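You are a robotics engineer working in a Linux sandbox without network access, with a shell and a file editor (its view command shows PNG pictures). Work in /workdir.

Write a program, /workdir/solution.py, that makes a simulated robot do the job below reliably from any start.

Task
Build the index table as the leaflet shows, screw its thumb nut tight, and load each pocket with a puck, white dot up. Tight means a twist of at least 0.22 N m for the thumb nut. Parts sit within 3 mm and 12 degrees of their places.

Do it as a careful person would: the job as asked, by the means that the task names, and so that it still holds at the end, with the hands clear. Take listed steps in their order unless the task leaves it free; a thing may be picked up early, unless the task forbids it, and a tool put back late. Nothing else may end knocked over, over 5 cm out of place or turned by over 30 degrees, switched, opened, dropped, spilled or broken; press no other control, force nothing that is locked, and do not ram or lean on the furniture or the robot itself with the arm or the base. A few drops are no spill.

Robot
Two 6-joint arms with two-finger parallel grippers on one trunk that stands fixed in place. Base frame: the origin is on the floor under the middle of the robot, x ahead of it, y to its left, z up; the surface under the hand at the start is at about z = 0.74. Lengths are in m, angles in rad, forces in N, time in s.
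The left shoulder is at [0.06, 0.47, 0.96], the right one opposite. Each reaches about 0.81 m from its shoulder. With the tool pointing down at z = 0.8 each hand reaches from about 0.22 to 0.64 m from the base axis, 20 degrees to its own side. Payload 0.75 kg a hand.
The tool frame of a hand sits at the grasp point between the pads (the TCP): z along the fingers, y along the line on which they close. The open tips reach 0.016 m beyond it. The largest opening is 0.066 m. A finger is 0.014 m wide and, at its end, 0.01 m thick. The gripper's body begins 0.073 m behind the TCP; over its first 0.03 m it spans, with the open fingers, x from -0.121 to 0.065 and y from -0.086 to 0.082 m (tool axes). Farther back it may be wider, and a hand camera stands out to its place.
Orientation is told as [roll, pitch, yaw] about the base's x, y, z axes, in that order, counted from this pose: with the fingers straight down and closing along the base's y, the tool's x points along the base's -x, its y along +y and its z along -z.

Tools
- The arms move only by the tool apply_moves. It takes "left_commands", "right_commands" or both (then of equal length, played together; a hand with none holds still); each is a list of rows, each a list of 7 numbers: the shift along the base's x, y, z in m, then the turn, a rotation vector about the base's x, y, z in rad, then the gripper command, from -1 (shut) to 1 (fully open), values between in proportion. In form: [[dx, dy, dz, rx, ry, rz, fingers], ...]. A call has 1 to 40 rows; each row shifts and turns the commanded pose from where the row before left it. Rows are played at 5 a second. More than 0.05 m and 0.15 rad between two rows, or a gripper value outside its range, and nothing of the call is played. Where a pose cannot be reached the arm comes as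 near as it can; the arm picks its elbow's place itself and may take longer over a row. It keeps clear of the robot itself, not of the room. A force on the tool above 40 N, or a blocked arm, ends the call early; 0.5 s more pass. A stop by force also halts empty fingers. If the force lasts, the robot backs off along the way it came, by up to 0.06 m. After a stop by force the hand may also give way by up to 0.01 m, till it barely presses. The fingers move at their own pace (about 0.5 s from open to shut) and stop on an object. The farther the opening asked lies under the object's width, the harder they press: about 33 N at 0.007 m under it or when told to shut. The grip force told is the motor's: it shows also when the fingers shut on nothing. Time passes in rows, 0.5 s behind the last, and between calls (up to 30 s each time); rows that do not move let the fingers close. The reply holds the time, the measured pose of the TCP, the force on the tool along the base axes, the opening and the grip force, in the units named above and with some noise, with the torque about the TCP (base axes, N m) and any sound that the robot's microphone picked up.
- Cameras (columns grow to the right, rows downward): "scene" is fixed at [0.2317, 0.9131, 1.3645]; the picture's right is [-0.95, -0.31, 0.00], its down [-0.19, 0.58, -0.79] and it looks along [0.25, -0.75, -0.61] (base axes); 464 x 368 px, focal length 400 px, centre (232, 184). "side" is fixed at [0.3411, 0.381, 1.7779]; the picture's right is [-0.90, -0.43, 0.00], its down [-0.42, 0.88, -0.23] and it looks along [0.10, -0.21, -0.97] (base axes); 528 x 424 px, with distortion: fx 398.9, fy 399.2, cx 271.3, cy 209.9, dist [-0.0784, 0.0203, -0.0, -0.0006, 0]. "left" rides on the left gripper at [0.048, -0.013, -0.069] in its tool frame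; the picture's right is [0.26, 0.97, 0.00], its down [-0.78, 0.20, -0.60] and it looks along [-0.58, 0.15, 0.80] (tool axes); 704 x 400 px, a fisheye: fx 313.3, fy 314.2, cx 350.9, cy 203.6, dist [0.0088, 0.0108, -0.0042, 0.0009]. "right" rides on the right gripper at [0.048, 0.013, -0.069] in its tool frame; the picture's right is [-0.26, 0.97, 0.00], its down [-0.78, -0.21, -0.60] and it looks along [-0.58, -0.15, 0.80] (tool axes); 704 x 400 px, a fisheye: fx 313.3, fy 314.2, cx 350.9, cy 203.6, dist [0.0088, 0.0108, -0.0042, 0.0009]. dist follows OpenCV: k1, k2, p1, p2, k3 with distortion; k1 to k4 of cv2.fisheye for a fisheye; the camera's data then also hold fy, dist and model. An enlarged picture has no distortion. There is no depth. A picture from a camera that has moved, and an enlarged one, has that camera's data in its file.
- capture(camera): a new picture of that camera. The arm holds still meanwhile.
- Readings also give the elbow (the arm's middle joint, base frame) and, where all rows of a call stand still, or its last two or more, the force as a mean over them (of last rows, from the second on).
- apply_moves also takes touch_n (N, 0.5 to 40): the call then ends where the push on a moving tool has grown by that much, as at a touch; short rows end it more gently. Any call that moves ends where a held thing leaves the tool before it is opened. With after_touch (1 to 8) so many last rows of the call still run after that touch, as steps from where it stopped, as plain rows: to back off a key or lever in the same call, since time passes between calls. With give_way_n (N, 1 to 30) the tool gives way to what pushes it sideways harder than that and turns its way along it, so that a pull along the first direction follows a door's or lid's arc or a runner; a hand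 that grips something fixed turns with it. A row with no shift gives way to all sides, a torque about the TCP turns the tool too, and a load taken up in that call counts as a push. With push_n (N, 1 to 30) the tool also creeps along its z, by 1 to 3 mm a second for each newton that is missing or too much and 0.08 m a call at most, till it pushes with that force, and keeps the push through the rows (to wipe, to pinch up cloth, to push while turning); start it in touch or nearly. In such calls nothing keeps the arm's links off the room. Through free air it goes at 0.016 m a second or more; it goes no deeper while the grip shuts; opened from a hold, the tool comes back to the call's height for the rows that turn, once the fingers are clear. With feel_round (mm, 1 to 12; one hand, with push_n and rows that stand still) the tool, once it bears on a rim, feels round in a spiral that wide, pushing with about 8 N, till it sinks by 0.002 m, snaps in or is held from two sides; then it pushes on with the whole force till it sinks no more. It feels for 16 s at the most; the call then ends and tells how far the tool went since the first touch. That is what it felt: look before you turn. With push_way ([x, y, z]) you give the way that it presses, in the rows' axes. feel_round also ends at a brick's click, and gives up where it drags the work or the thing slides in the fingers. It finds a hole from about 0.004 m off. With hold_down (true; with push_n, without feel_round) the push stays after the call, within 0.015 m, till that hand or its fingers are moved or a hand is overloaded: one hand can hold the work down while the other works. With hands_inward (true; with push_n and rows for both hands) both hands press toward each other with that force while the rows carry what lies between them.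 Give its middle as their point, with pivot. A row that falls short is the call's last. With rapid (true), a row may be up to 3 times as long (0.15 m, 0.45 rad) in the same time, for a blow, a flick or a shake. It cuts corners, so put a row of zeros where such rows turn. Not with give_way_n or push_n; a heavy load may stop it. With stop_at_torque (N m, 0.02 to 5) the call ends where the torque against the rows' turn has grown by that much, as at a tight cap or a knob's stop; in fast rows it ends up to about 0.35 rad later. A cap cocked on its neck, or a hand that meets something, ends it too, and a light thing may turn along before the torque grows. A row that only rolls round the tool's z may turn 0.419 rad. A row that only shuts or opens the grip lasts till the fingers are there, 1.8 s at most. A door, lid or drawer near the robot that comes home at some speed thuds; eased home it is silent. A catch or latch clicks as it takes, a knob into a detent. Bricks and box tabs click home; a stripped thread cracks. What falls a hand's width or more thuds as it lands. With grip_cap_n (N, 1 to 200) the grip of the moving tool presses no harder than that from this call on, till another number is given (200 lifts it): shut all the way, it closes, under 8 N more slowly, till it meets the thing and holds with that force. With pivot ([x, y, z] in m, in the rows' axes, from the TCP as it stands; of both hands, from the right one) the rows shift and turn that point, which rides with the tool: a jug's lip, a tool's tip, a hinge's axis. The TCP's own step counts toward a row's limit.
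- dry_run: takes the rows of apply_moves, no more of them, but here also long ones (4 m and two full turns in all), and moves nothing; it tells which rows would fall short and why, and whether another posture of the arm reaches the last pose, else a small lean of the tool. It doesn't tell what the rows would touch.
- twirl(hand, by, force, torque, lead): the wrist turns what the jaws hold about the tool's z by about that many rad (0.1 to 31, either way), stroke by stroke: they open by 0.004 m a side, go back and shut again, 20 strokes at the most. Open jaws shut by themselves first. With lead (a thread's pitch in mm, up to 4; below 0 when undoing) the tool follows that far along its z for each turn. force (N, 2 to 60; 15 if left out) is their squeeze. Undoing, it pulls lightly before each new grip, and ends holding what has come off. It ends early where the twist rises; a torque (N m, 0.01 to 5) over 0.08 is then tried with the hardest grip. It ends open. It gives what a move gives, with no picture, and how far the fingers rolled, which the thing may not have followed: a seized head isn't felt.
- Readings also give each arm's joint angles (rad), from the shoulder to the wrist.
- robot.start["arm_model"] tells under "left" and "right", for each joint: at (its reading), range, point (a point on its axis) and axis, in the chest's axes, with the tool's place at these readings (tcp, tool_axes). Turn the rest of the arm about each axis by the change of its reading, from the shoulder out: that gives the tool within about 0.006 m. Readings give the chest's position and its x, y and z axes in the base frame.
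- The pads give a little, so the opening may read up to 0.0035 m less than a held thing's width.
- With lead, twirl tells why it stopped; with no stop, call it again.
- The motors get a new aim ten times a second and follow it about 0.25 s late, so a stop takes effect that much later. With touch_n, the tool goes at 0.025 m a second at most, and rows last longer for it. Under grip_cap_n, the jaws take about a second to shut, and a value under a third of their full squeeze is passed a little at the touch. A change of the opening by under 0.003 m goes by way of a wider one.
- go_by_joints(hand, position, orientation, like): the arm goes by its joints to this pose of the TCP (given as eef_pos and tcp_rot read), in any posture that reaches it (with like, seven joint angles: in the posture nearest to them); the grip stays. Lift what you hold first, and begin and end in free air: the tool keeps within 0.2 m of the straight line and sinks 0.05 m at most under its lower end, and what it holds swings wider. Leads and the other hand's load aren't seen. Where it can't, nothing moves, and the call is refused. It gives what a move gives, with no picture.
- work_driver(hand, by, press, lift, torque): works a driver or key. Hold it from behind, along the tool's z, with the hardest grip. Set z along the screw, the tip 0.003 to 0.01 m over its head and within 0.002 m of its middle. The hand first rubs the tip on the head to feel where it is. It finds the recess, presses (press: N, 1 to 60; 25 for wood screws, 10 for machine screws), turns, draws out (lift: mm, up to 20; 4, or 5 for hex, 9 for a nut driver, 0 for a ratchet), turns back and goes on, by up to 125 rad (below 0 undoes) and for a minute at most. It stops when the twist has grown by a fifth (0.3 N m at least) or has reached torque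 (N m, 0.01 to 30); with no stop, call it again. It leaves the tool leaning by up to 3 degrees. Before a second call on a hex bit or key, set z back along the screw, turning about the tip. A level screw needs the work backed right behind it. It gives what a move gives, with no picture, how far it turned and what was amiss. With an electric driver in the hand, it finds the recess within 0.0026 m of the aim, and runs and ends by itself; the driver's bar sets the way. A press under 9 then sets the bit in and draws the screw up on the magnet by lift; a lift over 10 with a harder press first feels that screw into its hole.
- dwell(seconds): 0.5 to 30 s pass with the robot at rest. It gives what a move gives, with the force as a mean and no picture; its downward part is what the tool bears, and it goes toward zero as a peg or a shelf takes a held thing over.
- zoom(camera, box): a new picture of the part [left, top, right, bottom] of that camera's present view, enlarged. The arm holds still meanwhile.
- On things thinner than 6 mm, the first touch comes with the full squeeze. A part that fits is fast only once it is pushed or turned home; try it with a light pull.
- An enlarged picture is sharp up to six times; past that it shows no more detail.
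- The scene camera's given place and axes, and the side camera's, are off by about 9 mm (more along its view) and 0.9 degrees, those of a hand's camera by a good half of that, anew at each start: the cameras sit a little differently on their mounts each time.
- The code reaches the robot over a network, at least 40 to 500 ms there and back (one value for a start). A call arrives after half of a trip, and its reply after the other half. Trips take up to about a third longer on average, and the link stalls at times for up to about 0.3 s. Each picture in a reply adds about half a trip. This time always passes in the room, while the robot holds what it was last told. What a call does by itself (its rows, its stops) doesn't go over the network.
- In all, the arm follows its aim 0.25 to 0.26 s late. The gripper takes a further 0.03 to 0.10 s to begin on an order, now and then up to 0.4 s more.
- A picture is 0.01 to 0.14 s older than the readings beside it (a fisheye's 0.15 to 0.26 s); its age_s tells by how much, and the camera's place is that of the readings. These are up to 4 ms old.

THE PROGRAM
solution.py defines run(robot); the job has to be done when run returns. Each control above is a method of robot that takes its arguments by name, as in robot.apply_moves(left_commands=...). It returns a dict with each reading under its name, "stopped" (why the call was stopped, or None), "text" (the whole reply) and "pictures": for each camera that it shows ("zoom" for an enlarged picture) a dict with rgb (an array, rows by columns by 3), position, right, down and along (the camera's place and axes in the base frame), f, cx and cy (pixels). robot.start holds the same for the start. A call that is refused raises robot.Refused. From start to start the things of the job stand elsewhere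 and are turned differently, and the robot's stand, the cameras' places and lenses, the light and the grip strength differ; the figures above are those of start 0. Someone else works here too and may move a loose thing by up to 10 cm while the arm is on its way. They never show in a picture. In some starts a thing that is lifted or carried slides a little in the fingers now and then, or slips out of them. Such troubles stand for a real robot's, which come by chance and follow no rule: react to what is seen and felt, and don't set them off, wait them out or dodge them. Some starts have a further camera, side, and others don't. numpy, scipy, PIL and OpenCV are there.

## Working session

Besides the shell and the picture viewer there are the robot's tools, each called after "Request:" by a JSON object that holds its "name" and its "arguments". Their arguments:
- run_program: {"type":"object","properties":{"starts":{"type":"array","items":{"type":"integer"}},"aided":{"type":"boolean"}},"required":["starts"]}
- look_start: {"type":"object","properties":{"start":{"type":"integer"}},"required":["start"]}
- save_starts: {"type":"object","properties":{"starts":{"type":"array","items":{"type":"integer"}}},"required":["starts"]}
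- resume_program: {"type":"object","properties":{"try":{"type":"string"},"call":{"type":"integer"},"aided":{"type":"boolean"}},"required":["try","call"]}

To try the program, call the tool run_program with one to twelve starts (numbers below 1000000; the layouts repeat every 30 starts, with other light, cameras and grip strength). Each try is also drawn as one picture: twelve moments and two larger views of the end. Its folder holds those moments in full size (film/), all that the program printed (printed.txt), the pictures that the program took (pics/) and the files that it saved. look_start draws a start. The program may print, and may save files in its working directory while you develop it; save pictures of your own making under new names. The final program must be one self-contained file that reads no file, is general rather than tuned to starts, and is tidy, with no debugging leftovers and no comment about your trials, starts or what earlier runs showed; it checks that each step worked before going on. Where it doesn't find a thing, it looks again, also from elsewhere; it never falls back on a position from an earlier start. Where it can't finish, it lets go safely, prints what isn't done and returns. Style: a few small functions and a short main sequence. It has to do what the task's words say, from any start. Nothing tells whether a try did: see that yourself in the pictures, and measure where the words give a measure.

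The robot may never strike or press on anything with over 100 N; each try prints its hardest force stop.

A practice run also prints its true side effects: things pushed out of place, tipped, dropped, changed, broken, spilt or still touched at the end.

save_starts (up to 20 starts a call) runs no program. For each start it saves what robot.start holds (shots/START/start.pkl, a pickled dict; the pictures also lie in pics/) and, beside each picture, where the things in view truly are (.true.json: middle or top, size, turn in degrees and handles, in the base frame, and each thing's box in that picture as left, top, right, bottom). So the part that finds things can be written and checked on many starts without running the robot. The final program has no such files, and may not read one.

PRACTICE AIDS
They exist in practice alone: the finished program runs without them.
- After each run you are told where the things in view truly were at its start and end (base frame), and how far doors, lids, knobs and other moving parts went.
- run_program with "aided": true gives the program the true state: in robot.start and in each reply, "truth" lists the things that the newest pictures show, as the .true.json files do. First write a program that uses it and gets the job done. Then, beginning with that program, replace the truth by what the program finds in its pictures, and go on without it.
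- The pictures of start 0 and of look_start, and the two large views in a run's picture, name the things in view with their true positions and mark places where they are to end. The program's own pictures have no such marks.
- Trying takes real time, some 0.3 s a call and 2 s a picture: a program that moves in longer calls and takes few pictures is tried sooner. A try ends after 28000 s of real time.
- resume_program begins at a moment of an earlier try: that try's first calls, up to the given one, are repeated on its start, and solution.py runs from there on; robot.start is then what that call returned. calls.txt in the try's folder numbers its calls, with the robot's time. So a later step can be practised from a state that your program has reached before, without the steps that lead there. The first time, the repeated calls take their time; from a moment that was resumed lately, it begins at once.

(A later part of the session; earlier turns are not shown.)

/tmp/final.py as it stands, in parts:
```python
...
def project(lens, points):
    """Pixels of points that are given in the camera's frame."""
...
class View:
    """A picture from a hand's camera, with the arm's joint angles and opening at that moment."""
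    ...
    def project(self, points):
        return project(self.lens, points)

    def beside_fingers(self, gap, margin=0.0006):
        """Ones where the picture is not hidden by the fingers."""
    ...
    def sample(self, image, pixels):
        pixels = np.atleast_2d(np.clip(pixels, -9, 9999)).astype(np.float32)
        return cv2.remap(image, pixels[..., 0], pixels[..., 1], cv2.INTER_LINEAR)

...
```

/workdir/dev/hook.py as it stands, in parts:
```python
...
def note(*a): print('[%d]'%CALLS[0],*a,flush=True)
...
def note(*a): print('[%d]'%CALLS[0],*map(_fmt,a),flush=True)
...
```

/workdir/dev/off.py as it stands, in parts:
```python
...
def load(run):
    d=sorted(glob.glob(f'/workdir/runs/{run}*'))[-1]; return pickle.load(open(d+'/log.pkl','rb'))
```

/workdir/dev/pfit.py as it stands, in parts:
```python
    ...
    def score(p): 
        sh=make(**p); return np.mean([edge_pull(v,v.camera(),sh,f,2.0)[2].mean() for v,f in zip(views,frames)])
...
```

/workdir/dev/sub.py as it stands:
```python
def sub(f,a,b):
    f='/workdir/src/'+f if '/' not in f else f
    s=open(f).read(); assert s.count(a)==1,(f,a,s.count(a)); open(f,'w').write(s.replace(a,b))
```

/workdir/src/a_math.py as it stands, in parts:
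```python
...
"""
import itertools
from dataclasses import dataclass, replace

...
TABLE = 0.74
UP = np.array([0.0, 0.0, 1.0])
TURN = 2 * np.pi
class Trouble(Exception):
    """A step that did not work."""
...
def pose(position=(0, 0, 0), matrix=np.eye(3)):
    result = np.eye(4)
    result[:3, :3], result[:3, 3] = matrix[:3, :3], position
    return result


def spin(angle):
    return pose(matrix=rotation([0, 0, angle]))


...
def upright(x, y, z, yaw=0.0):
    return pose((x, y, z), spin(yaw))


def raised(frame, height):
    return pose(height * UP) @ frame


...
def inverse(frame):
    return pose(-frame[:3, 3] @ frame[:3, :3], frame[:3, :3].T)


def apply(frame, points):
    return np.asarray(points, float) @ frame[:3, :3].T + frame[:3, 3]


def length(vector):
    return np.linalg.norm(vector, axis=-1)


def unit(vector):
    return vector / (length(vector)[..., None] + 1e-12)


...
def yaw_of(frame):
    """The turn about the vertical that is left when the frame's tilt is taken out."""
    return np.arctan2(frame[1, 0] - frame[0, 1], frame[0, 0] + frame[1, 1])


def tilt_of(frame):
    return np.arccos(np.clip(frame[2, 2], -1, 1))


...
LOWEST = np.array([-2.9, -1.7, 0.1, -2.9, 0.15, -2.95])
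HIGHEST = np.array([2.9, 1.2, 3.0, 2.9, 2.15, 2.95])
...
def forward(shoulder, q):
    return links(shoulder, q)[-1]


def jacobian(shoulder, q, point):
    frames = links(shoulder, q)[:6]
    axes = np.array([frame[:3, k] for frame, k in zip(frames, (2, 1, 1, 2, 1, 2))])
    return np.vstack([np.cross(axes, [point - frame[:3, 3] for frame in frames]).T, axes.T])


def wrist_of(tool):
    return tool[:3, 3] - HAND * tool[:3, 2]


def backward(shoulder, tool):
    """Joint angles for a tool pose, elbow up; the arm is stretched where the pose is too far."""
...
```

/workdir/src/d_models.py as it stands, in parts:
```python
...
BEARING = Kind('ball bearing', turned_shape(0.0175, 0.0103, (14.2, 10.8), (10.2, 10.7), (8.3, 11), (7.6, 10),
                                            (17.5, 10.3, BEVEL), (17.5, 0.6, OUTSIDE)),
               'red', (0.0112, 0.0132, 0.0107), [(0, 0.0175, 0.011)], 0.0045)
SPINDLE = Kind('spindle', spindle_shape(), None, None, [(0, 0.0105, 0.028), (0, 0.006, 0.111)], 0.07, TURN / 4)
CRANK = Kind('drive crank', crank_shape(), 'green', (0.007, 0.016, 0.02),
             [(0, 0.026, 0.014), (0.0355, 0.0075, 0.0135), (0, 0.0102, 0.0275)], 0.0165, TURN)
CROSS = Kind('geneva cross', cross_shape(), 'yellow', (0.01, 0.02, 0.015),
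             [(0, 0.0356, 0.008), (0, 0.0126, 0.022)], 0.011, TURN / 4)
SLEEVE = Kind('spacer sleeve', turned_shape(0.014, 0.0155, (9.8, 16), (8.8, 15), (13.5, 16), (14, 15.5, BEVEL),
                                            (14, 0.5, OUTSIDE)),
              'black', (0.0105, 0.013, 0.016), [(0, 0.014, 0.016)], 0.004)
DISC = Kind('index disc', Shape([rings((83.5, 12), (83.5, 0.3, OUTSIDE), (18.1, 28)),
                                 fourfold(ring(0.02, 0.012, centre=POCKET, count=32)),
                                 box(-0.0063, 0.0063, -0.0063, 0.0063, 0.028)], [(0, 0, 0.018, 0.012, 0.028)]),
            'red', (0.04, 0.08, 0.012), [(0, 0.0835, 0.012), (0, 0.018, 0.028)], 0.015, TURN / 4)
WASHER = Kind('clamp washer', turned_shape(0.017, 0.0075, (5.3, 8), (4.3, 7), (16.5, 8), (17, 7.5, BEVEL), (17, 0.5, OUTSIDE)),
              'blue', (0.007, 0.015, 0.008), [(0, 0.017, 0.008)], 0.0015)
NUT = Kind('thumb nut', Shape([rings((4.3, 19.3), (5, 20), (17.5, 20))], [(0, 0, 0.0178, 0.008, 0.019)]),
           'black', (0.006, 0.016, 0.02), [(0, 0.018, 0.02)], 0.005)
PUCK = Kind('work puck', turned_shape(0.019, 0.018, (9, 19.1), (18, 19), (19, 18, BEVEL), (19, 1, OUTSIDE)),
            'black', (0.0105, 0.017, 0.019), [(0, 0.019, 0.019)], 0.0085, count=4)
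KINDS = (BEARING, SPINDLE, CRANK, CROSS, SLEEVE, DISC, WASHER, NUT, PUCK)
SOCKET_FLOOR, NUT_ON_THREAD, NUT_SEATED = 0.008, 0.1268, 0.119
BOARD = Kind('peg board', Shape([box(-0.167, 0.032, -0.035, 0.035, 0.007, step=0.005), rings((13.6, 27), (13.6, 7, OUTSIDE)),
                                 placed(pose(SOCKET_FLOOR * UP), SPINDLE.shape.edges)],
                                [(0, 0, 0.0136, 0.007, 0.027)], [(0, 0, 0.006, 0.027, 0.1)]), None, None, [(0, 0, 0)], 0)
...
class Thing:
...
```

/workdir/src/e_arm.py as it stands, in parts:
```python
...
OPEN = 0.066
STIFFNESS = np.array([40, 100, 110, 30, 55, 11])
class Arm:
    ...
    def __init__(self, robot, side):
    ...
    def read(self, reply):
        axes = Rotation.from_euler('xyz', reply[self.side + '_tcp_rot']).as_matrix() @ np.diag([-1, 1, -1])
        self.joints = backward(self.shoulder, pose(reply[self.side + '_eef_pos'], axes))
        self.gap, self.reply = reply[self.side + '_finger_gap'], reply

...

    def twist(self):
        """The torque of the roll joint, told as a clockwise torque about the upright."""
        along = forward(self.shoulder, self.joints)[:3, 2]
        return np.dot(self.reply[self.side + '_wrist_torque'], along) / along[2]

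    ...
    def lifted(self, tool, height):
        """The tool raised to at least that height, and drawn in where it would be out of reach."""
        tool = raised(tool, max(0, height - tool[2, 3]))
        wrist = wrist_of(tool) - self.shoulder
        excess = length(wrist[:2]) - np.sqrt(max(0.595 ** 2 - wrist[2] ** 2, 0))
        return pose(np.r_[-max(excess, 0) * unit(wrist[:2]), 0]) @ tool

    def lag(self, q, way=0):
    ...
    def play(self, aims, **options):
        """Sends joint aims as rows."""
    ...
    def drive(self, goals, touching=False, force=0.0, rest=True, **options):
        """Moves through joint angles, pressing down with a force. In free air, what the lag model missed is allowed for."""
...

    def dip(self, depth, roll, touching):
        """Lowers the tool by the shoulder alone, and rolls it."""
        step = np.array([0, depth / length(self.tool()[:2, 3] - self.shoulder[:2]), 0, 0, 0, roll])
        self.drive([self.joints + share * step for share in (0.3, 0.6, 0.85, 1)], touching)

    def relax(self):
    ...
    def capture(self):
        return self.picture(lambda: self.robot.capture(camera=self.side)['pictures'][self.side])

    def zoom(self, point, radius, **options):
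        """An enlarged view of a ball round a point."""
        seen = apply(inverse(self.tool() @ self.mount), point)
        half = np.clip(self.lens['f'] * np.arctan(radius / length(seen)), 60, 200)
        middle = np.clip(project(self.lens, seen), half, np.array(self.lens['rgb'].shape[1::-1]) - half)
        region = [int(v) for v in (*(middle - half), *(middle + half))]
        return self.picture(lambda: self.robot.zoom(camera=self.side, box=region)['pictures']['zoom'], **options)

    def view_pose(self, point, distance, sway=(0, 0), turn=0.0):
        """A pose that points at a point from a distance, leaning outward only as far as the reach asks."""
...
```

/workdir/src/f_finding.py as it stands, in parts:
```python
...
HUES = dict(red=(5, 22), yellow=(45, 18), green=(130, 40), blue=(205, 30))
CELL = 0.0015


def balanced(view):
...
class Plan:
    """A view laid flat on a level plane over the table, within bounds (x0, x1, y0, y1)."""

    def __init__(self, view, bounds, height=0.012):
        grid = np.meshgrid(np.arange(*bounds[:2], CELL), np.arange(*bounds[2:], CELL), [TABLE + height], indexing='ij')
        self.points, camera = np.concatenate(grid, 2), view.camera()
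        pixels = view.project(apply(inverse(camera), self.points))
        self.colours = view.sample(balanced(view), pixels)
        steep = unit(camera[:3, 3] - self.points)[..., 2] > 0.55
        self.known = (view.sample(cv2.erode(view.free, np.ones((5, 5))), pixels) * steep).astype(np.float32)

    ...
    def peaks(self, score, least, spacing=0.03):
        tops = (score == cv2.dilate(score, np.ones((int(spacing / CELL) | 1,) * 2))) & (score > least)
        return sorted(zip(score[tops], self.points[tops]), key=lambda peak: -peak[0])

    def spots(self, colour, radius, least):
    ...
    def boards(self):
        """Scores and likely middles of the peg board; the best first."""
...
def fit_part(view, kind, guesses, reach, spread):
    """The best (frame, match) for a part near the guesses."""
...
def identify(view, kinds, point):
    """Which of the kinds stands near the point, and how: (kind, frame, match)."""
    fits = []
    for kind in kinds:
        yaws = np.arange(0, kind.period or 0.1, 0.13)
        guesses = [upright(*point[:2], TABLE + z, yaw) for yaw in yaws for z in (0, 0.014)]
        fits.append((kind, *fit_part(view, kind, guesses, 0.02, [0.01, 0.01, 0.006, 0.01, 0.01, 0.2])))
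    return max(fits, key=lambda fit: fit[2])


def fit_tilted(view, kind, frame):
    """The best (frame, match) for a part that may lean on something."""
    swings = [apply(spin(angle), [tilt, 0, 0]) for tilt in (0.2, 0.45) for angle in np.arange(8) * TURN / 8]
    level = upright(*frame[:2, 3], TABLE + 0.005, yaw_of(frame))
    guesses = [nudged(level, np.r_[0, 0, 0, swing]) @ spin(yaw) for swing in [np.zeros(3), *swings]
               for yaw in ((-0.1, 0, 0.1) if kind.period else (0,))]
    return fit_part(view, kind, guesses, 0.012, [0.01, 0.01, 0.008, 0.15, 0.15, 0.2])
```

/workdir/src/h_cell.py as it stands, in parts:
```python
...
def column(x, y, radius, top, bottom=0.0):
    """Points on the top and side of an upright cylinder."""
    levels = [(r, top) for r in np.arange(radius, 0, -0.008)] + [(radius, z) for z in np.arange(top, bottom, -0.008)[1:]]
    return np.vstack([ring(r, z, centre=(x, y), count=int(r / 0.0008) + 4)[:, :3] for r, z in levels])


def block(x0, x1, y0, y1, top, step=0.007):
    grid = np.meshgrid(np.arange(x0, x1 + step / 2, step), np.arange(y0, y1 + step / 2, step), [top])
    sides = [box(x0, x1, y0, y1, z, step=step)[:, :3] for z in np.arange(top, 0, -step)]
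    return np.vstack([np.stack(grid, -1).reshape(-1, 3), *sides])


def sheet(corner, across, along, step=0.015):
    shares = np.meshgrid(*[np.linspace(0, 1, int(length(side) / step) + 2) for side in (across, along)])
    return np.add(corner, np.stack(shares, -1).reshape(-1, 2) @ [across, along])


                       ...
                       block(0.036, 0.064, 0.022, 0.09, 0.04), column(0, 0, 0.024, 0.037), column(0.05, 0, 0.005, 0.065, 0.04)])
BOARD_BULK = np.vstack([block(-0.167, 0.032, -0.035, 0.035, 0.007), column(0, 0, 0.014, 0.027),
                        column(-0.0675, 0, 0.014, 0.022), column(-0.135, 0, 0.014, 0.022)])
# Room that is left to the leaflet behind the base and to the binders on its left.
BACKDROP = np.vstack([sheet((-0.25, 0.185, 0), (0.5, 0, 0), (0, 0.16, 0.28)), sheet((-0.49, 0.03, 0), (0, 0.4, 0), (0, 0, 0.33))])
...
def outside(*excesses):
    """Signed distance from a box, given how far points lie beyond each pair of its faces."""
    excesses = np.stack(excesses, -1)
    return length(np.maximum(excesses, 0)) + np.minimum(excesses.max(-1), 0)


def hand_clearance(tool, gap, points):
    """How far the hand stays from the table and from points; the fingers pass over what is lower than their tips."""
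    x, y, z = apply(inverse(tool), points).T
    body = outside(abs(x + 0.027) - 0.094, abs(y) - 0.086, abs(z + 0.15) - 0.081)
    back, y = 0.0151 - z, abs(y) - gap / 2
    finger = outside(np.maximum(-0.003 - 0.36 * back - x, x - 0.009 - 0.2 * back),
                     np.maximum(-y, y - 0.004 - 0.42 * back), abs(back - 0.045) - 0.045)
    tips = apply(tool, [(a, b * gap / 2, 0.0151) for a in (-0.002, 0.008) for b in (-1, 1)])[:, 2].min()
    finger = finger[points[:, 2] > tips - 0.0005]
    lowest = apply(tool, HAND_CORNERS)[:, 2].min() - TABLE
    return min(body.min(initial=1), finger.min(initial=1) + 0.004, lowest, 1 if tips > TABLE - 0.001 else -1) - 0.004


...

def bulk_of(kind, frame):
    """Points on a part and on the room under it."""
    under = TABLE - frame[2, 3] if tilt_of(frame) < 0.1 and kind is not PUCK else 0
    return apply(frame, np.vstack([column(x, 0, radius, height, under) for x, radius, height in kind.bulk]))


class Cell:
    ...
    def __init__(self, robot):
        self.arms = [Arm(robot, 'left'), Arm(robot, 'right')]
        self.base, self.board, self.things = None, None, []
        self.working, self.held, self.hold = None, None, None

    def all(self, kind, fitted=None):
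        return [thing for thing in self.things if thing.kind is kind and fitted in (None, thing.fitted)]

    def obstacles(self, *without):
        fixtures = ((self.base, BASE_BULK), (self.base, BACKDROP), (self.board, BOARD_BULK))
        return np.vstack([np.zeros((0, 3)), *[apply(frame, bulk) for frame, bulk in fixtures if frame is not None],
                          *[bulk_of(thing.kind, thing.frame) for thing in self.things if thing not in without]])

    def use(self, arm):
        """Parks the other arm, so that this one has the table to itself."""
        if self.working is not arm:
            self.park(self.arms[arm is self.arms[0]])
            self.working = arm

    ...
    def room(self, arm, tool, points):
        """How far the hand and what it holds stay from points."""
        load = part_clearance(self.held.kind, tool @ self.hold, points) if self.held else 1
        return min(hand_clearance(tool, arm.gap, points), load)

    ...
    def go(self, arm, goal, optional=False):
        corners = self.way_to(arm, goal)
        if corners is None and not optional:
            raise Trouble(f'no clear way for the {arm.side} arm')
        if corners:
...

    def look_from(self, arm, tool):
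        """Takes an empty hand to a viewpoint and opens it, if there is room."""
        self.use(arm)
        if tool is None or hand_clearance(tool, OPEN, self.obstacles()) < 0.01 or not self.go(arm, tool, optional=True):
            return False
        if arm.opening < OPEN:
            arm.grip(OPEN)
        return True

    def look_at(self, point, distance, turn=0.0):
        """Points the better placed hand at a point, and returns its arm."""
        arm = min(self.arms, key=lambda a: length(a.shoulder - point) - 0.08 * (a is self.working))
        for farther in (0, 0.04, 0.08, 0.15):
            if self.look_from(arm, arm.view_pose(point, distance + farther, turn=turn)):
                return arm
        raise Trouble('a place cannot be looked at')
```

```bash
cd /workdir; cat runs/025_*/notes.txt | grep -E "  sink" | awk '{print $3}' | sort | uniq -c; grep -E "  sink (3|4.5|6) " runs/025_*/notes.txt | cut -c1-140; echo; grep -hE "\] measure" runs/025_*/notes.txt | sed -E 's/.*measure (.*) ([0-9.]+) \[.*/\2 \1/' | sort -n | head -24 | tr '\n' ';'; echo; grep -hE "\] held" runs/025_*/notes.txt | sed -E 's/.*held ([a-z ]*) \[([0-9. ]+)\].*/\2 \1/' | awk '{m=$1; for(i=2;i<=4;i++) if($i>m) m=$i; print m,$5,$6}' | sort -n | head -16 | tr '\n' ';'; python3 - <<'EOF'
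import pickle
s=pickle.load(open('/workdir/shots/0/start.pkl','rb'))
print([j['range'] for j in s['arm_model']['left']['joints']] if 'joints' in s['arm_model']['left'] else s['arm_model']['left'])
EOF
grep -h "\] plan" runs/025_*/notes.txt | cut -d' ' -f3- | cut -c1-60 | sort | awk '{printf "%s | ", $0}' | fold -w 200; python3 /tmp/a.py 2>&1 | head -50 | cut -c1-200
```

```text
     56 1.5
      1 3
      1 4.5
      1 6
runs/025_start0/notes.txt:[330]   sink 3 [3.2 2.2 10.1 14.5 -18.0 -0.4] [3.20 -2.80 10.90]
runs/025_start0/notes.txt:[331]   sink 4.5 [3.2 2.7 8.9 16.7 -15.7 -0.3] [2.40 -1.10 14.30]
runs/025_start0/notes.txt:[332]   sink 6 [3.2 2.9 8.5 17.9 -14.5 -0.8] [-0.10 1.00 17.00]

0 clamp washer;0 spacer sleeve;0.55 spindle;0.56 spindle;0.57 spindle;0.59 spindle;0.6 spacer sleeve;0.62 spacer sleeve;0.62 thumb nut;0.63 index disc;0.63 spacer sleeve;0.65 spindle;0.67 spacer sleeve;0.68 ball bearing;0.68 clamp washer;0.68 index disc;0.68 spindle;0.69 clamp washer;0.69 index disc;0.69 spindle;0.7 ball bearing;0.7 spindle;0.7 spindle;0.7 spindle;
0.33 clamp washer;0.38 work puck;0.64 ball bearing;0.65 spindle ;0.67 ball bearing;0.67 ball bearing;0.68 ball bearing;0.68 ball bearing;0.68 ball bearing;0.68 spindle ;0.69 ball bearing;0.69 spindle ;0.69 spindle ;0.69 thumb nut;0.71 spindle ;0.72 ball bearing;{'at': [0.87057, 0.09931, 0.0, 1.33937, 0.00017, 1.72386, 0.86708], 'range': [[-3.05433, 3.05433], [-1.81514, 1.22173], [0.0, 0.0], [0.03491, 3.10669], [-3.05433, 3.05433], [-1.8326, 2.19911], [-3.05433, 3.05433]], 'point': [[0.06, 0.47, -0.048], [0.06, 0.47, 0.0], [0.06, 0.47, 0.0], [0.1174, 0.4019, 0.2926], [0.2451, 0.2503, 0.3189], [0.309, 0.1745, 0.3321], [0.3076, 0.1762, 0.2274]], 'axis': [[0.0, 0.0, -1.0], [0.7647, 0.6444, 0.0], [0.0, 0.0, 0.0], [0.7647, 0.6444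, 0.0], [-0.6388, 0.758, -0.1316], [0.7647, 0.6444, -0.0001], [0.0138, -0.0161, 0.9998]], 'slides': [False, False, False, False, False, False, False], 'tcp': [0.3063, 0.1777, 0.1324], 'tool_axes': [[-0.9999, 0.0026, 0.013], [0.0028, 0.9999, 0.0161], [-0.013, 0.0161, -0.9998]]}
ball bearing left cost 0.25 0.25 lean 0.0 [0.4532 0.2176 0.7 | ball bearing left cost 1.07 1.07 lean 0.2 [0.4561 0.0154 0.7 | ball bearing left cost 1.57 1.57 lean 0.0 [0.5028 0.3136 0.7 | ball bearin
g left cost 2.02 2.02 lean 0.4 [0.5644 0.2141 0.7 | ball bearing left cost 4.76 4.76 lean 0.8 [0.4571 0.1136 0.7 | ball bearing left cost inf inf lean 0.3 [0.5003 0.0654 0.770 | ball bearing right cos
t 2.38 2.38 lean 0.6 [0.5003 0.0654 0. | ball bearing right cost 2.98 2.98 lean 0.6 [0.5023 0.0664 0. | clamp washer left cost 0.72 0.72 lean 0.0 [0.4532 0.2176 0.8 | clamp washer left cost 1.48 1.48 
lean 0.2 [0.5023 0.0664 0.8 | clamp washer left cost 3.99 3.99 lean 0.9 [0.5644 0.2141 0.8 | clamp washer right cost 0.09 3.81 lean 0.0 [0.2825 0.0508 0. | clamp washer right cost 1.84 1.84 lean 0.3 [
0.4561 0.0154 0. | clamp washer right cost 3.89 3.89 lean 0.7 [0.4571 0.1136 0. | drive crank left cost 0.84 0.84 lean 0.15 [0.5644 0.1641 0.7 | drive crank left cost 1.67 1.67 lean 0.3 [0.4534 0.1676
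 0.78 | drive crank right cost 0.15 3.65 lean 0.0 [0.3173 -0.0473 0. | drive crank right cost 0.16 4.0 lean 0.0 [0.3344 0.0323 0.74 | drive crank right cost 0.5 0.5 lean 0.1 [0.4559 -0.0346 0.78 | dri
ve crank right cost 1.7 1.7 lean 0.4 [0.5028 0.0164 0.780 | drive crank right cost 3.71 3.71 lean 0.9 [0.4569 0.0636 0.7 | geneva cross left cost 0.29 0.29 lean 0.0 [0.4532 0.2176 0.7 | geneva cross l
eft cost 1.11 1.11 lean 0.3 [0.5644 0.2141 0.7 | geneva cross left cost 1.19 1.19 lean 0.3 [0.5023 0.0664 0.7 | geneva cross right cost 1.19 1.19 lean 0.3 [0.4561 0.0154 0. | geneva cross right cost 2
.63 2.63 lean 0.7 [0.4571 0.1136 0. | index disc left cost 0.03 0.03 lean 0.0 [0.4532 0.2176 0.823 | index disc left cost 0.07 0.07 lean 0.0 [0.4571 0.1136 0.823 | index disc left cost 0.15 0.15 lean 
0.0 [0.5644 0.2141 0.823 | index disc left cost 0.77 0.77 lean 0.2 [0.4561 0.0154 0.823 | index disc left cost 0.77 0.77 lean 0.2 [0.5023 0.0664 0.823 | spacer sleeve left cost 0.05 0.05 lean 0.0 [0.4
571 0.1136 0. | spacer sleeve left cost 0.19 0.19 lean 0.0 [0.4532 0.2176 0. | spacer sleeve left cost 0.52 0.52 lean 0.1 [0.5644 0.2141 0. | spacer sleeve left cost 0.65 0.65 lean 0.2 [0.5023 0.0664 
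0. | spacer sleeve left cost 0.83 0.83 lean 0.2 [0.4532 0.2176 0. | spacer sleeve left cost 1.1 1.1 lean 0.15 [0.4561 0.0154 0.8 | spindle left cost 0.21 0.21 lean 0.0 [0.5644 0.2141 0.7570] | spindle
 left cost 2.73 2.73 lean 0.7 [0.5028 0.3136 0.7570] | spindle left cost 2.86 2.86 lean 0.7 [0.4532 0.2176 0.7570] | spindle right cost 1.14 1.14 lean 0.3 [0.4561 0.0154 0.7570] | spindle right cost 1
.88 5.08 lean 0.5 [0.3344 0.0472 0.7400] | spindle right cost 2.25 2.25 lean 0.6 [0.5023 0.0664 0.7570] | spindle right cost 2.25 2.25 lean 0.6 [0.5023 0.0664 0.7570] | spindle right cost 2.65 2.65 le
an 0.7 [0.4571 0.1136 0.7570] | thumb nut left cost 0.32 0.32 lean 0.0 [0.4532 0.2176 0.8668 | thumb nut left cost 2.62 2.62 lean 0.3 [0.4561 0.0154 0.8668 | thumb nut left cost 2.63 2.63 lean 0.4 [0.
5023 0.0664 0.8668 | thumb nut left cost 2.92 2.92 lean 0.6 [0.4571 0.1136 0.8668 | work puck left cost 1.92 1.92 lean 0.0 [0.3983 0.2249 0.8285 | work puck left cost 1.93 1.93 lean 0.0 [0.4006 0.1177
 0.8283 | work puck left cost 2.02 2.02 lean 0.0 [0.5092 0.2141 0.8280 | work puck left cost 2.05 2.05 lean 0.1 [0.4505 0.0577 0.8276 | work puck left cost 2.09 2.09 lean 0.0 [0.4598 0.0708 0.8289 | w
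ork puck left cost 2.11 2.11 lean 0.1 [0.5115 0.1067 0.8286 | work puck left cost 2.25 2.25 lean 0.2 [0.4492 0.1626 0.8287 | work puck left cost 2.41 2.41 lean 0.15 [0.4625 0.1686 0.828 | work puck le
ft cost 3.21 3.21 lean 0.4 [0.5571 0.0609 0.8285 | work puck left cost 4.02 4.02 lean 0.1 [0.4492 0.1626 0.8287 | [[ 0.5233  0.7157 -0.4625  0.5149]
 [ 0.5487 -0.6983 -0.4596  0.3255]
 [-0.652  -0.0133 -0.7581  0.8986]
 [ 0.      0.      0.      1.    ]] 0.0243 0.5571227019085699
6062
1.07 [0.214, 0.224, 0.23, 0.242, 0.253, 0.258, 0.282, 0.277, 0.253, 0.248] [0, 0, 0, 0, 1, 1, 1, 1, 1, 1, 1, 1, 1, 1, 1, 1, 1, 1, 1, 1, 1, 1, 1, 1, 1, 1, 1, 1, 1] [-0.0955  0.7251  0.5874 -0.6727  2.2
1.09 [0.233, 0.242, 0.245, 0.259, 0.273, 0.277, 0.298, 0.282, 0.259, 0.254] [0, 0, 0, 0, 0, 1, 1, 1, 1, 1, 1, 1, 1, 1, 1, 1, 1, 1, 1, 1, 1, 1, 1, 1, 1, 1, 1, 1, 1] [-0.0955  0.6877  0.5865 -0.6912  2.
1.11 [0.253, 0.26, 0.261, 0.277, 0.292, 0.287, 0.305, 0.288, 0.267, 0.262] [0, 0, 0, 0, 0, 0, 0, 1, 1, 1, 1, 1, 1, 1, 1, 1, 1, 1, 1, 1, 1, 1, 1, 1, 1, 1, 1, 1, 1] [-0.0955  0.6496  0.5856 -0.7117  2.2
1.13 [0.274, 0.276, 0.278, 0.295, 0.309, 0.295, 0.313, 0.296, 0.275, 0.271] [0, 0, 0, 0, 0, 0, 0, 0, 1, 1, 1, 1, 1, 1, 1, 1, 1, 1, 1, 1, 1, 1, 1, 1, 1, 1, 1, 1, 1] [-0.0955  0.6106  0.5846 -0.7345  2.
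1.15 [0.293, 0.293, 0.295, 0.313, 0.317, 0.304, 0.322, 0.304, 0.285, 0.281] [0, 0, 0, 0, 0, 0, 0, 0, 0, 0, 0, 1, 1, 1, 1, 1, 1, 1, 1, 1, 1, 1, 1, 1, 1, 1, 1, 1, 1] [-0.0955  0.5707  0.5836 -0.7601  2.
1.17 [0.311, 0.31, 0.313, 0.332, 0.325, 0.314, 0.332, 0.314, 0.295, 0.292] [0, 0, 0, 0, 0, 0, 0, 0, 0, 0, 0, 0, 0, 0, 1, 1, 1, 1, 1, 1, 1, 1, 1, 1, 1, 1, 1, 1, 1] [-0.0955  0.5296  0.5825 -0.7889  2.3
1.19 [0.329, 0.328, 0.331, 0.351, 0.334, 0.326, 0.344, 0.325, 0.307, 0.304] [0, 0, 0, 0, 0, 0, 0, 0, 0, 0, 0, 0, 0, 0, 0, 0, 0, 1, 1, 1, 1, 1, 1, 1, 1, 1, 1, 1, 1] [-0.0955  0.4871  0.5814 -0.8215  2.
1.21 [0.347, 0.346, 0.351, 0.371, 0.345, 0.339, 0.356, 0.336, 0.32, 0.316] [0, 0, 0, 0, 0, 0, 0, 0, 0, 0, 0, 0, 0, 0, 0, 0, 0, 0, 0, 0, 0, 1, 1, 1, 1, 1, 1, 1, 1] [-0.0954  0.4431  0.5802 -0.8585  2.4
1.23 [0.366, 0.366, 0.371, 0.389, 0.357, 0.353, 0.369, 0.349, 0.333, 0.33] [0, 0, 0, 0, 0, 0, 0, 0, 0, 0, 0, 0, 0, 0, 0, 0, 0, 0, 0, 0, 0, 0, 0, 0, 0, 0, 0, 0, 0] [-0.0954  0.3972  0.579  -0.901   2.4
plan drive crank left cost 2.29 2.29 lean 0.6 [0.5644 0.1641 0.78  ]
Mon Dec 21 13:20:58 2026    /tmp/p

         358972 function calls (358969 primitive calls) in 2.471 seconds

   Ordered by: cumulative time
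   List reduced from 155 to 14 due to restriction <14>

   ncalls  tottime  percall  cumtime  percall filename:lineno(function)
        1    0.000    0.000    2.471    2.471 {built-in method builtins.exec}
        1    0.000    0.000    2.471    2.471 <string>:1(<module>)
        1    0.000    0.000    2.470    2.470 /workdir/src/j_grips.py:98(plan_move)
        2    0.036    0.018    2.440    1.220 /workdir/src/j_grips.py:46(grip_costs)
     2373    0.258    0.000    1.748    0.001 /workdir/src/h_cell.py:36(hand_clearance)
     4746    0.148    0.000    1.149    0.000 /workdir/src/h_cell.py:30(outside)
    25670    0.827    0.000    0.827    0.000 {method 'reduce' of 'numpy.ufunc' objects}
     4746    0.008    0.000    0.540    0.000 {method 'max' of 'numpy.ndarray' objects}
     7943    0.022    0.000    0.398    0.000 /workdir/src/a_math.py:78(length)
     1908    0.136    0.000    0.363    0.000 /workdir/src/a_math.py:142(backward)
     2493    0.018    0.000    0.297    0.000 /workdir/src/e_arm.py:39(reaches)
     8070    0.192    0.000    0.209    0.000 /workdir/src/a_math.py:74(apply)
```

```bash
cd /workdir; cp -r src /tmp/src_025; cat > /tmp/e1.py <<'EOF'
exec(open('/workdir/dev/sub.py').read())
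sub('a_math.py','import itertools\n','import functools\nimport itertools\n')
sub('d_models.py',"[(0, 0.019, 0.019)], 0.0085, count=4)","[(0, 0.019, 0.019)], 0.009, count=4)")
# ---- arm
sub('e_arm.py','''    def twist(self):''','''    def push(self):
        """The upward force on the tool, with the joints' friction in it."""
        return self.reply[self.side + '_contact_force'][2]

    def twist(self):''')
sub('e_arm.py','''        """The tool raised to at least that height, and drawn in where it would be out of reach."""
        tool = raised(tool, max(0, height - tool[2, 3]))
        wrist = wrist_of(tool) - self.shoulder
        excess = length(wrist[:2]) - np.sqrt(max(0.595 ** 2 - wrist[2] ** 2, 0))
        return pose(np.r_[-max(excess, 0) * unit(wrist[:2]), 0]) @ tool
''','''        """The tool raised to at least that height; drawn in and unbent where it would be out of reach."""
        tool = raised(tool, max(0, height - tool[2, 3]))
        wrist = wrist_of(tool) - self.shoulder
        excess = length(wrist[:2]) - np.sqrt(max(0.595 ** 2 - wrist[2] ** 2, 0))
        tool = pose(np.r_[-max(excess, 0) * unit(wrist[:2]), 0]) @ tool
        return forward(self.shoulder, np.clip(backward(self.shoulder, tool), LOWEST + 0.02, HIGHEST - 0.02))
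''')
sub('e_arm.py','''    def dip(self, depth, roll, touching):
        """Lowers the tool by the shoulder alone, and rolls it."""
        step = np.array([0, depth / length(self.tool()[:2, 3] - self.shoulder[:2]), 0, 0, 0, roll])
        self.drive([self.joints + share * step for share in (0.3, 0.6, 0.85, 1)], touching)
''','''    def dip(self, depth, touching):
        """Lowers the tool by the shoulder alone."""
        step = np.array([0, depth / length(self.tool()[:2, 3] - self.shoulder[:2]), 0, 0, 0, 0])
        self.drive([self.joints + share * step for share in (0.3, 0.6, 0.85, 1)], touching)

    def skid(self, spot):
        """The heading in which a spot of the tool skids when a dip presses it on something."""
        slopes = jacobian(self.shoulder, self.joints, apply(self.tool(), spot))[:3]
        give = slopes @ (slopes[2] / STIFFNESS)
        x, y, _ = give / give[2] - slopes[:, 1] / slopes[2, 1]
        return np.arctan2(y, x)

    def rub(self):
        """Takes the fingertips round a small spiral and back by the wrist alone, and rolls them to and fro."""
        self.play([self.aim + np.sin(t / 4) * np.array([0, 0, 0, 0.014 * np.cos(t), 0.012 * np.sin(t), 0.06 * np.sin(1.5 * t)])
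                   for t in np.linspace(0, 2 * TURN, 19)[1:]])
''')
# ---- cell
sub('h_cell.py','''BOARD_BULK = np.vstack([block(-0.167, 0.032, -0.035, 0.035, 0.007), column(0, 0, 0.014, 0.027),
                        column(-0.0675, 0, 0.014, 0.022), column(-0.135, 0, 0.014, 0.022)])
''','''PEGS = [(0, 0, 0.027), (-0.0675, 0, 0.022), (-0.135, 0, 0.022)]
BOARD_BULK = np.vstack([block(-0.167, 0.032, -0.035, 0.035, 0.007), *[column(x, y, 0.014, top) for x, y, top in PEGS]])
''')
sub('h_cell.py','''    """Signed distance from a box, given how far points lie beyond each pair of its faces."""
    excesses = np.stack(excesses, -1)
    return length(np.maximum(excesses, 0)) + np.minimum(excesses.max(-1), 0)
''','''    """How far points lie outside a box, given how far they lie beyond each pair of its faces."""
    return functools.reduce(np.maximum, excesses)
''')
sub('h_cell.py','''    x, y, z = apply(inverse(tool), points).T
    body''','''    x, y, z = tool[:3, :3].T @ points.T - (tool[:3, 3] @ tool[:3, :3])[:, None]
    body''')
sub('h_cell.py','''def bulk_of(kind, frame):''','''def sight_clearance(eye, point, points):
    """How far the line of sight to a point stays from the points that are higher."""
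    offsets = points[points[:, 2] > point[2]] - point
    return np.sqrt(abs((offsets ** 2).sum(1) - (offsets @ unit(eye - point)) ** 2).min(initial=1))


def bulk_of(kind, frame):''')
sub('h_cell.py','''        self.working, self.held, self.hold = None, None, None
''','''        self.working, self.held, self.hold = None, None, None
        self.mishaps = []
''')
sub('h_cell.py','''        """Points the better placed hand at a point, and returns its arm."""
        arm = min(self.arms, key=lambda a: length(a.shoulder - point) - 0.08 * (a is self.working))
        for farther in (0, 0.04, 0.08, 0.15):
            if self.look_from(arm, arm.view_pose(point, distance + farther, turn=turn)):
                return arm
        raise Trouble('a place cannot be looked at')
''','''        """Points the better placed hand at a point and returns its arm, or None if there is no room."""
        arm = min(self.arms, key=lambda a: length(a.shoulder - point) - 0.08 * (a is self.working))
        for farther in (0, 0.04, 0.08, 0.15):
            if self.look_from(arm, arm.view_pose(point, distance + farther, turn=turn)):
                return arm
        return None
''')
sub('h_cell.py','''        self.use(arm)
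        if tool is None or hand_clearance(tool, OPEN, self.obstacles()) < 0.01 or not self.go(arm, tool, optional=True):
            return False
''','''        if tool is None or hand_clearance(tool, OPEN, self.obstacles()) < 0.01:
            return False
        self.use(arm)
        if not self.go(arm, tool, optional=True):
            return False
''')
# ---- finding
sub('f_finding.py','''    def __init__(self, view, bounds, height=0.012):
        grid = np.meshgrid(np.arange(*bounds[:2], CELL), np.arange(*bounds[2:], CELL), [TABLE + height], indexing='ij')
''','''    def __init__(self, view, bounds, height):
        grid = np.meshgrid(np.arange(*bounds[:2], CELL), np.arange(*bounds[2:], CELL), [TABLE + height], indexing='ij')
''')
sub('f_finding.py','''        return sorted(zip(score[tops], self.points[tops]), key=lambda peak: -peak[0])
''','''        peaks = []
        for strength, point in sorted(zip(score[tops], self.points[tops]), key=lambda peak: -peak[0]):
            if all(length(point - other) > spacing / 2 for _, other in peaks):
                peaks.append((strength, point))
        return peaks
''')
sub('f_finding.py','''upright(*point[:2], TABLE + z, yaw) for yaw in yaws for z in (0, 0.014)]''','''upright(*(point + z * UP), yaw) for yaw in yaws for z in (-SPOT_HEIGHT, 0.002)]''')
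sub('f_finding.py','''CELL = 0.0015
''','''CELL = 0.0015
SPOT_HEIGHT = 0.012
''')
sub('f_finding.py','''    level = upright(*frame[:2, 3], TABLE + 0.005, yaw_of(frame))
''','''    level = upright(*frame[:2, 3], TABLE + 0.005 if frame[2, 3] < TABLE + 0.05 else frame[2, 3], yaw_of(frame))
''')
EOF
python3 /tmp/e1.py
cat > src/i_survey.py <<'EOF'


# ---------------------------------------------------------------- surveying

# Colour, radius and least strength of the spots by which the kinds are found.
SPOTS = [('red', 0.08, 0.4, [DISC]), ('green', 0.026, 0.25, [CRANK]), ('yellow', 0.026, 0.15, [CROSS]),
         ('blue', 0.017, 0.15, [WASHER]), ('red', 0.015, 0.08, [BEARING]), ('black', 0.018, 0.2, [PUCK, NUT, SLEEVE])]
SURE_MATCH, FAIR_MATCH = 0.72, 0.55


def missing(cell):
    return [kind for kind in KINDS if len(cell.all(kind)) < kind.count]


def wanted(cell, kinds, point):
    """Whether a spot may be a missing part, rather than the leaflet, the housing, a peg or a known part of that colour."""
    x, y, _ = apply(inverse(cell.base), point)
    if abs(x) < 0.26 and y > 0.205 or WASHER in kinds and np.hypot(x, y) < 0.035 and point[2] < TABLE + 0.05:
        return False
    if cell.board is not None and SPINDLE not in kinds and length((apply(cell.board, PEGS) - point)[:, :2]).min() < 0.018:
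        return False
    known = any(thing.kind in kinds and length(thing.frame[:2, 3] - point[:2]) < thing.kind.radius + 0.008
                for thing in cell.things)
    return not known and bool(set(kinds) & set(missing(cell)))


def inspect(cell, arm, kinds, point, least):
    """Enlarges a spot and adds the part that is there; returns how well it matches."""
    if kinds == [SPINDLE]:
        return inspect_board(cell, arm, point, least)
    view = arm.zoom(point, max(kind.radius for kind in kinds) + 0.022)
    kind, frame, match = identify(view, kinds, point)
    if 0.2 < match < SURE_MATCH:
        tilted, tilted_match = fit_tilted(view, kind, frame)
        if tilted_match > match + 0.1:
            frame, match = tilted, tilted_match - 0.05
    note('inspect', kind.name, round(match, 2), frame[:3, 3], round(tilt_of(frame), 2))
    if match > least and wanted(cell, [kind], frame[:3, 3]):
        cell.things.append(Thing(kind, frame))
    return match


def inspect_board(cell, arm, point, least):
    """Measures the peg board whose middle is near a point, and adds the spindle in its socket."""
    view = arm.zoom(point + 0.02 * UP, 0.17)
    guesses = [upright(*point[:2], TABLE, yaw) @ pose((0.0675, 0, 0)) for yaw in np.arange(0, TURN, 0.06)]
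    frame, match = fit_part(view, BOARD, guesses, 0.025, [0.02, 0.02, 0.001, 0.003, 0.003, 0.1])
    note('board', round(match, 2), frame[:3, 3], yaw_of(frame))
    if match > least - 0.1:
        cell.board = upright(*frame[:2, 3], TABLE, yaw_of(frame))
        cell.things.append(Thing(SPINDLE, raised(cell.board, SOCKET_FLOOR)))
    return match


def spots_in(cell, view, bounds):
    """For the missing kinds, (kinds, spots) on the table and on the fitted disc; spots behind known things count less."""
    plans, points = [Plan(view, bounds, SPOT_HEIGHT)], cell.obstacles()
    for disc in cell.all(DISC, True):
        x, y, z = disc.frame[:3, 3]
        plans.append(Plan(view, (x - 0.12, x + 0.12, y - 0.12, y + 0.12), z - TABLE + 0.008 + SPOT_HEIGHT))
    if SPINDLE in missing(cell):
        yield [SPINDLE], plans[0].boards()[:2]
    for colour, radius, least, kinds in SPOTS:
        if set(kinds) & set(missing(cell)):
            spots = [(strength * (1 if sight_clearance(view.camera()[:3, 3], point, points) > 0.006 else 0.3), point)
                     for plan in plans for strength, point in plan.spots(colour, radius, least)]
            yield kinds, sorted(spots, key=lambda spot: -spot[0])


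def scan(cell, arm, bounds, doubts):
    """Takes a picture and inspects its spots; those that stay in doubt are listed as (match, kinds, point)."""
    for kinds, spots in spots_in(cell, arm.capture(), bounds):
        failures = 0
        for strength, point in spots:
            tried = sum(others == kinds and length(point - place) < 0.015 for _, others, place in doubts)
            if wanted(cell, kinds, point):
                fresh = tried < 2 and failures < (1 if SPINDLE in kinds else 3)
                match = inspect(cell, arm, kinds, point, SURE_MATCH) if fresh else 0.3 * strength
                failures += fresh and match < SURE_MATCH
                doubts.append((match, kinds, point))


def lookouts(cell, area, turn):
    """A few (arm, tool pose) pairs from which the points of an area are seen."""
    options, unseen, points = [], np.ones(len(area), bool), cell.obstacles()
    for arm in cell.arms:
        view = View(arm, arm.lens)
        clear = cv2.erode(view.beside_fingers(OPEN), np.ones((45, 45)), borderValue=0)
        for reach, bearing, sway in itertools.product((0.3, 0.4, 0.5, 0.58), np.arange(-1.2, 0.9, 0.2), (-0.6, 0, 0.6)):
            point = np.r_[arm.shoulder[:2], TABLE] + apply(spin(bearing * arm.sign), (reach, 0, 0))
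            tool = arm.view_pose(point, 0.27, turn=turn + sway) if point[0] > 0.25 else None
            if tool is not None and hand_clearance(tool, OPEN, points) > 0.02:
                camera = tool @ arm.mount
                seen = view.sample(clear, view.project(apply(inverse(camera), area))[None])[0] > 0
                options.append((arm, tool, seen & (unit(camera[:3, 3] - area)[:, 2] > 0.7)))
    chosen = []
    while True:
        arm, tool, seen = max(options, key=lambda option: (option[2] & unseen).sum())
        if (seen & unseen).sum() < 3:
            return sorted(chosen, key=lambda lookout: lookout[0] is not cell.working)
        chosen.append((arm, tool))
        unseen &= ~seen


def table_points(cell, step):
    """Points on the part of the table where things stand."""
    return sheet((*(cell.base[:2, 3] - (0.23, 0.54)), TABLE), (0.46, 0, 0), (0, 1.0, 0), step)


def survey(cell, near=None, turn=0.0):
    """Looks for the missing parts, round a point or all over the table; then looks closely at doubtful spots."""
    area, doubts, visited = table_points(cell, 0.025), [], []
    bounds = (area[0, 0] - 0.1, area[-1, 0] + 0.05, area[0, 1] - 0.1, area[-1, 1] + 0.1)
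    if near is not None:
        area = area[np.argsort(length(area[:, :2] - near[:2]))[:100]]
    for arm, tool in lookouts(cell, area, turn):
        if missing(cell) and cell.look_from(arm, tool):
            scan(cell, arm, bounds, doubts)
    for _, kinds, point in sorted(doubts, key=lambda doubt: -doubt[0]):
        if wanted(cell, kinds, point) and len(visited) < 8 and all(length(point - other) > 0.015 for other in visited):
            arm = cell.look_at(point, 0.2 if SPINDLE in kinds else 0.12, turn)
            if arm:
                visited.append(point)
                inspect(cell, arm, kinds, point, FAIR_MATCH)


def search(cell):
    """Surveys the table, from other viewpoints each time, while something is missing."""
    for turn in (0, 0.3, -0.3):
        if missing(cell):
            survey(cell, turn=turn)
EOF
```

```text
(no output)
```

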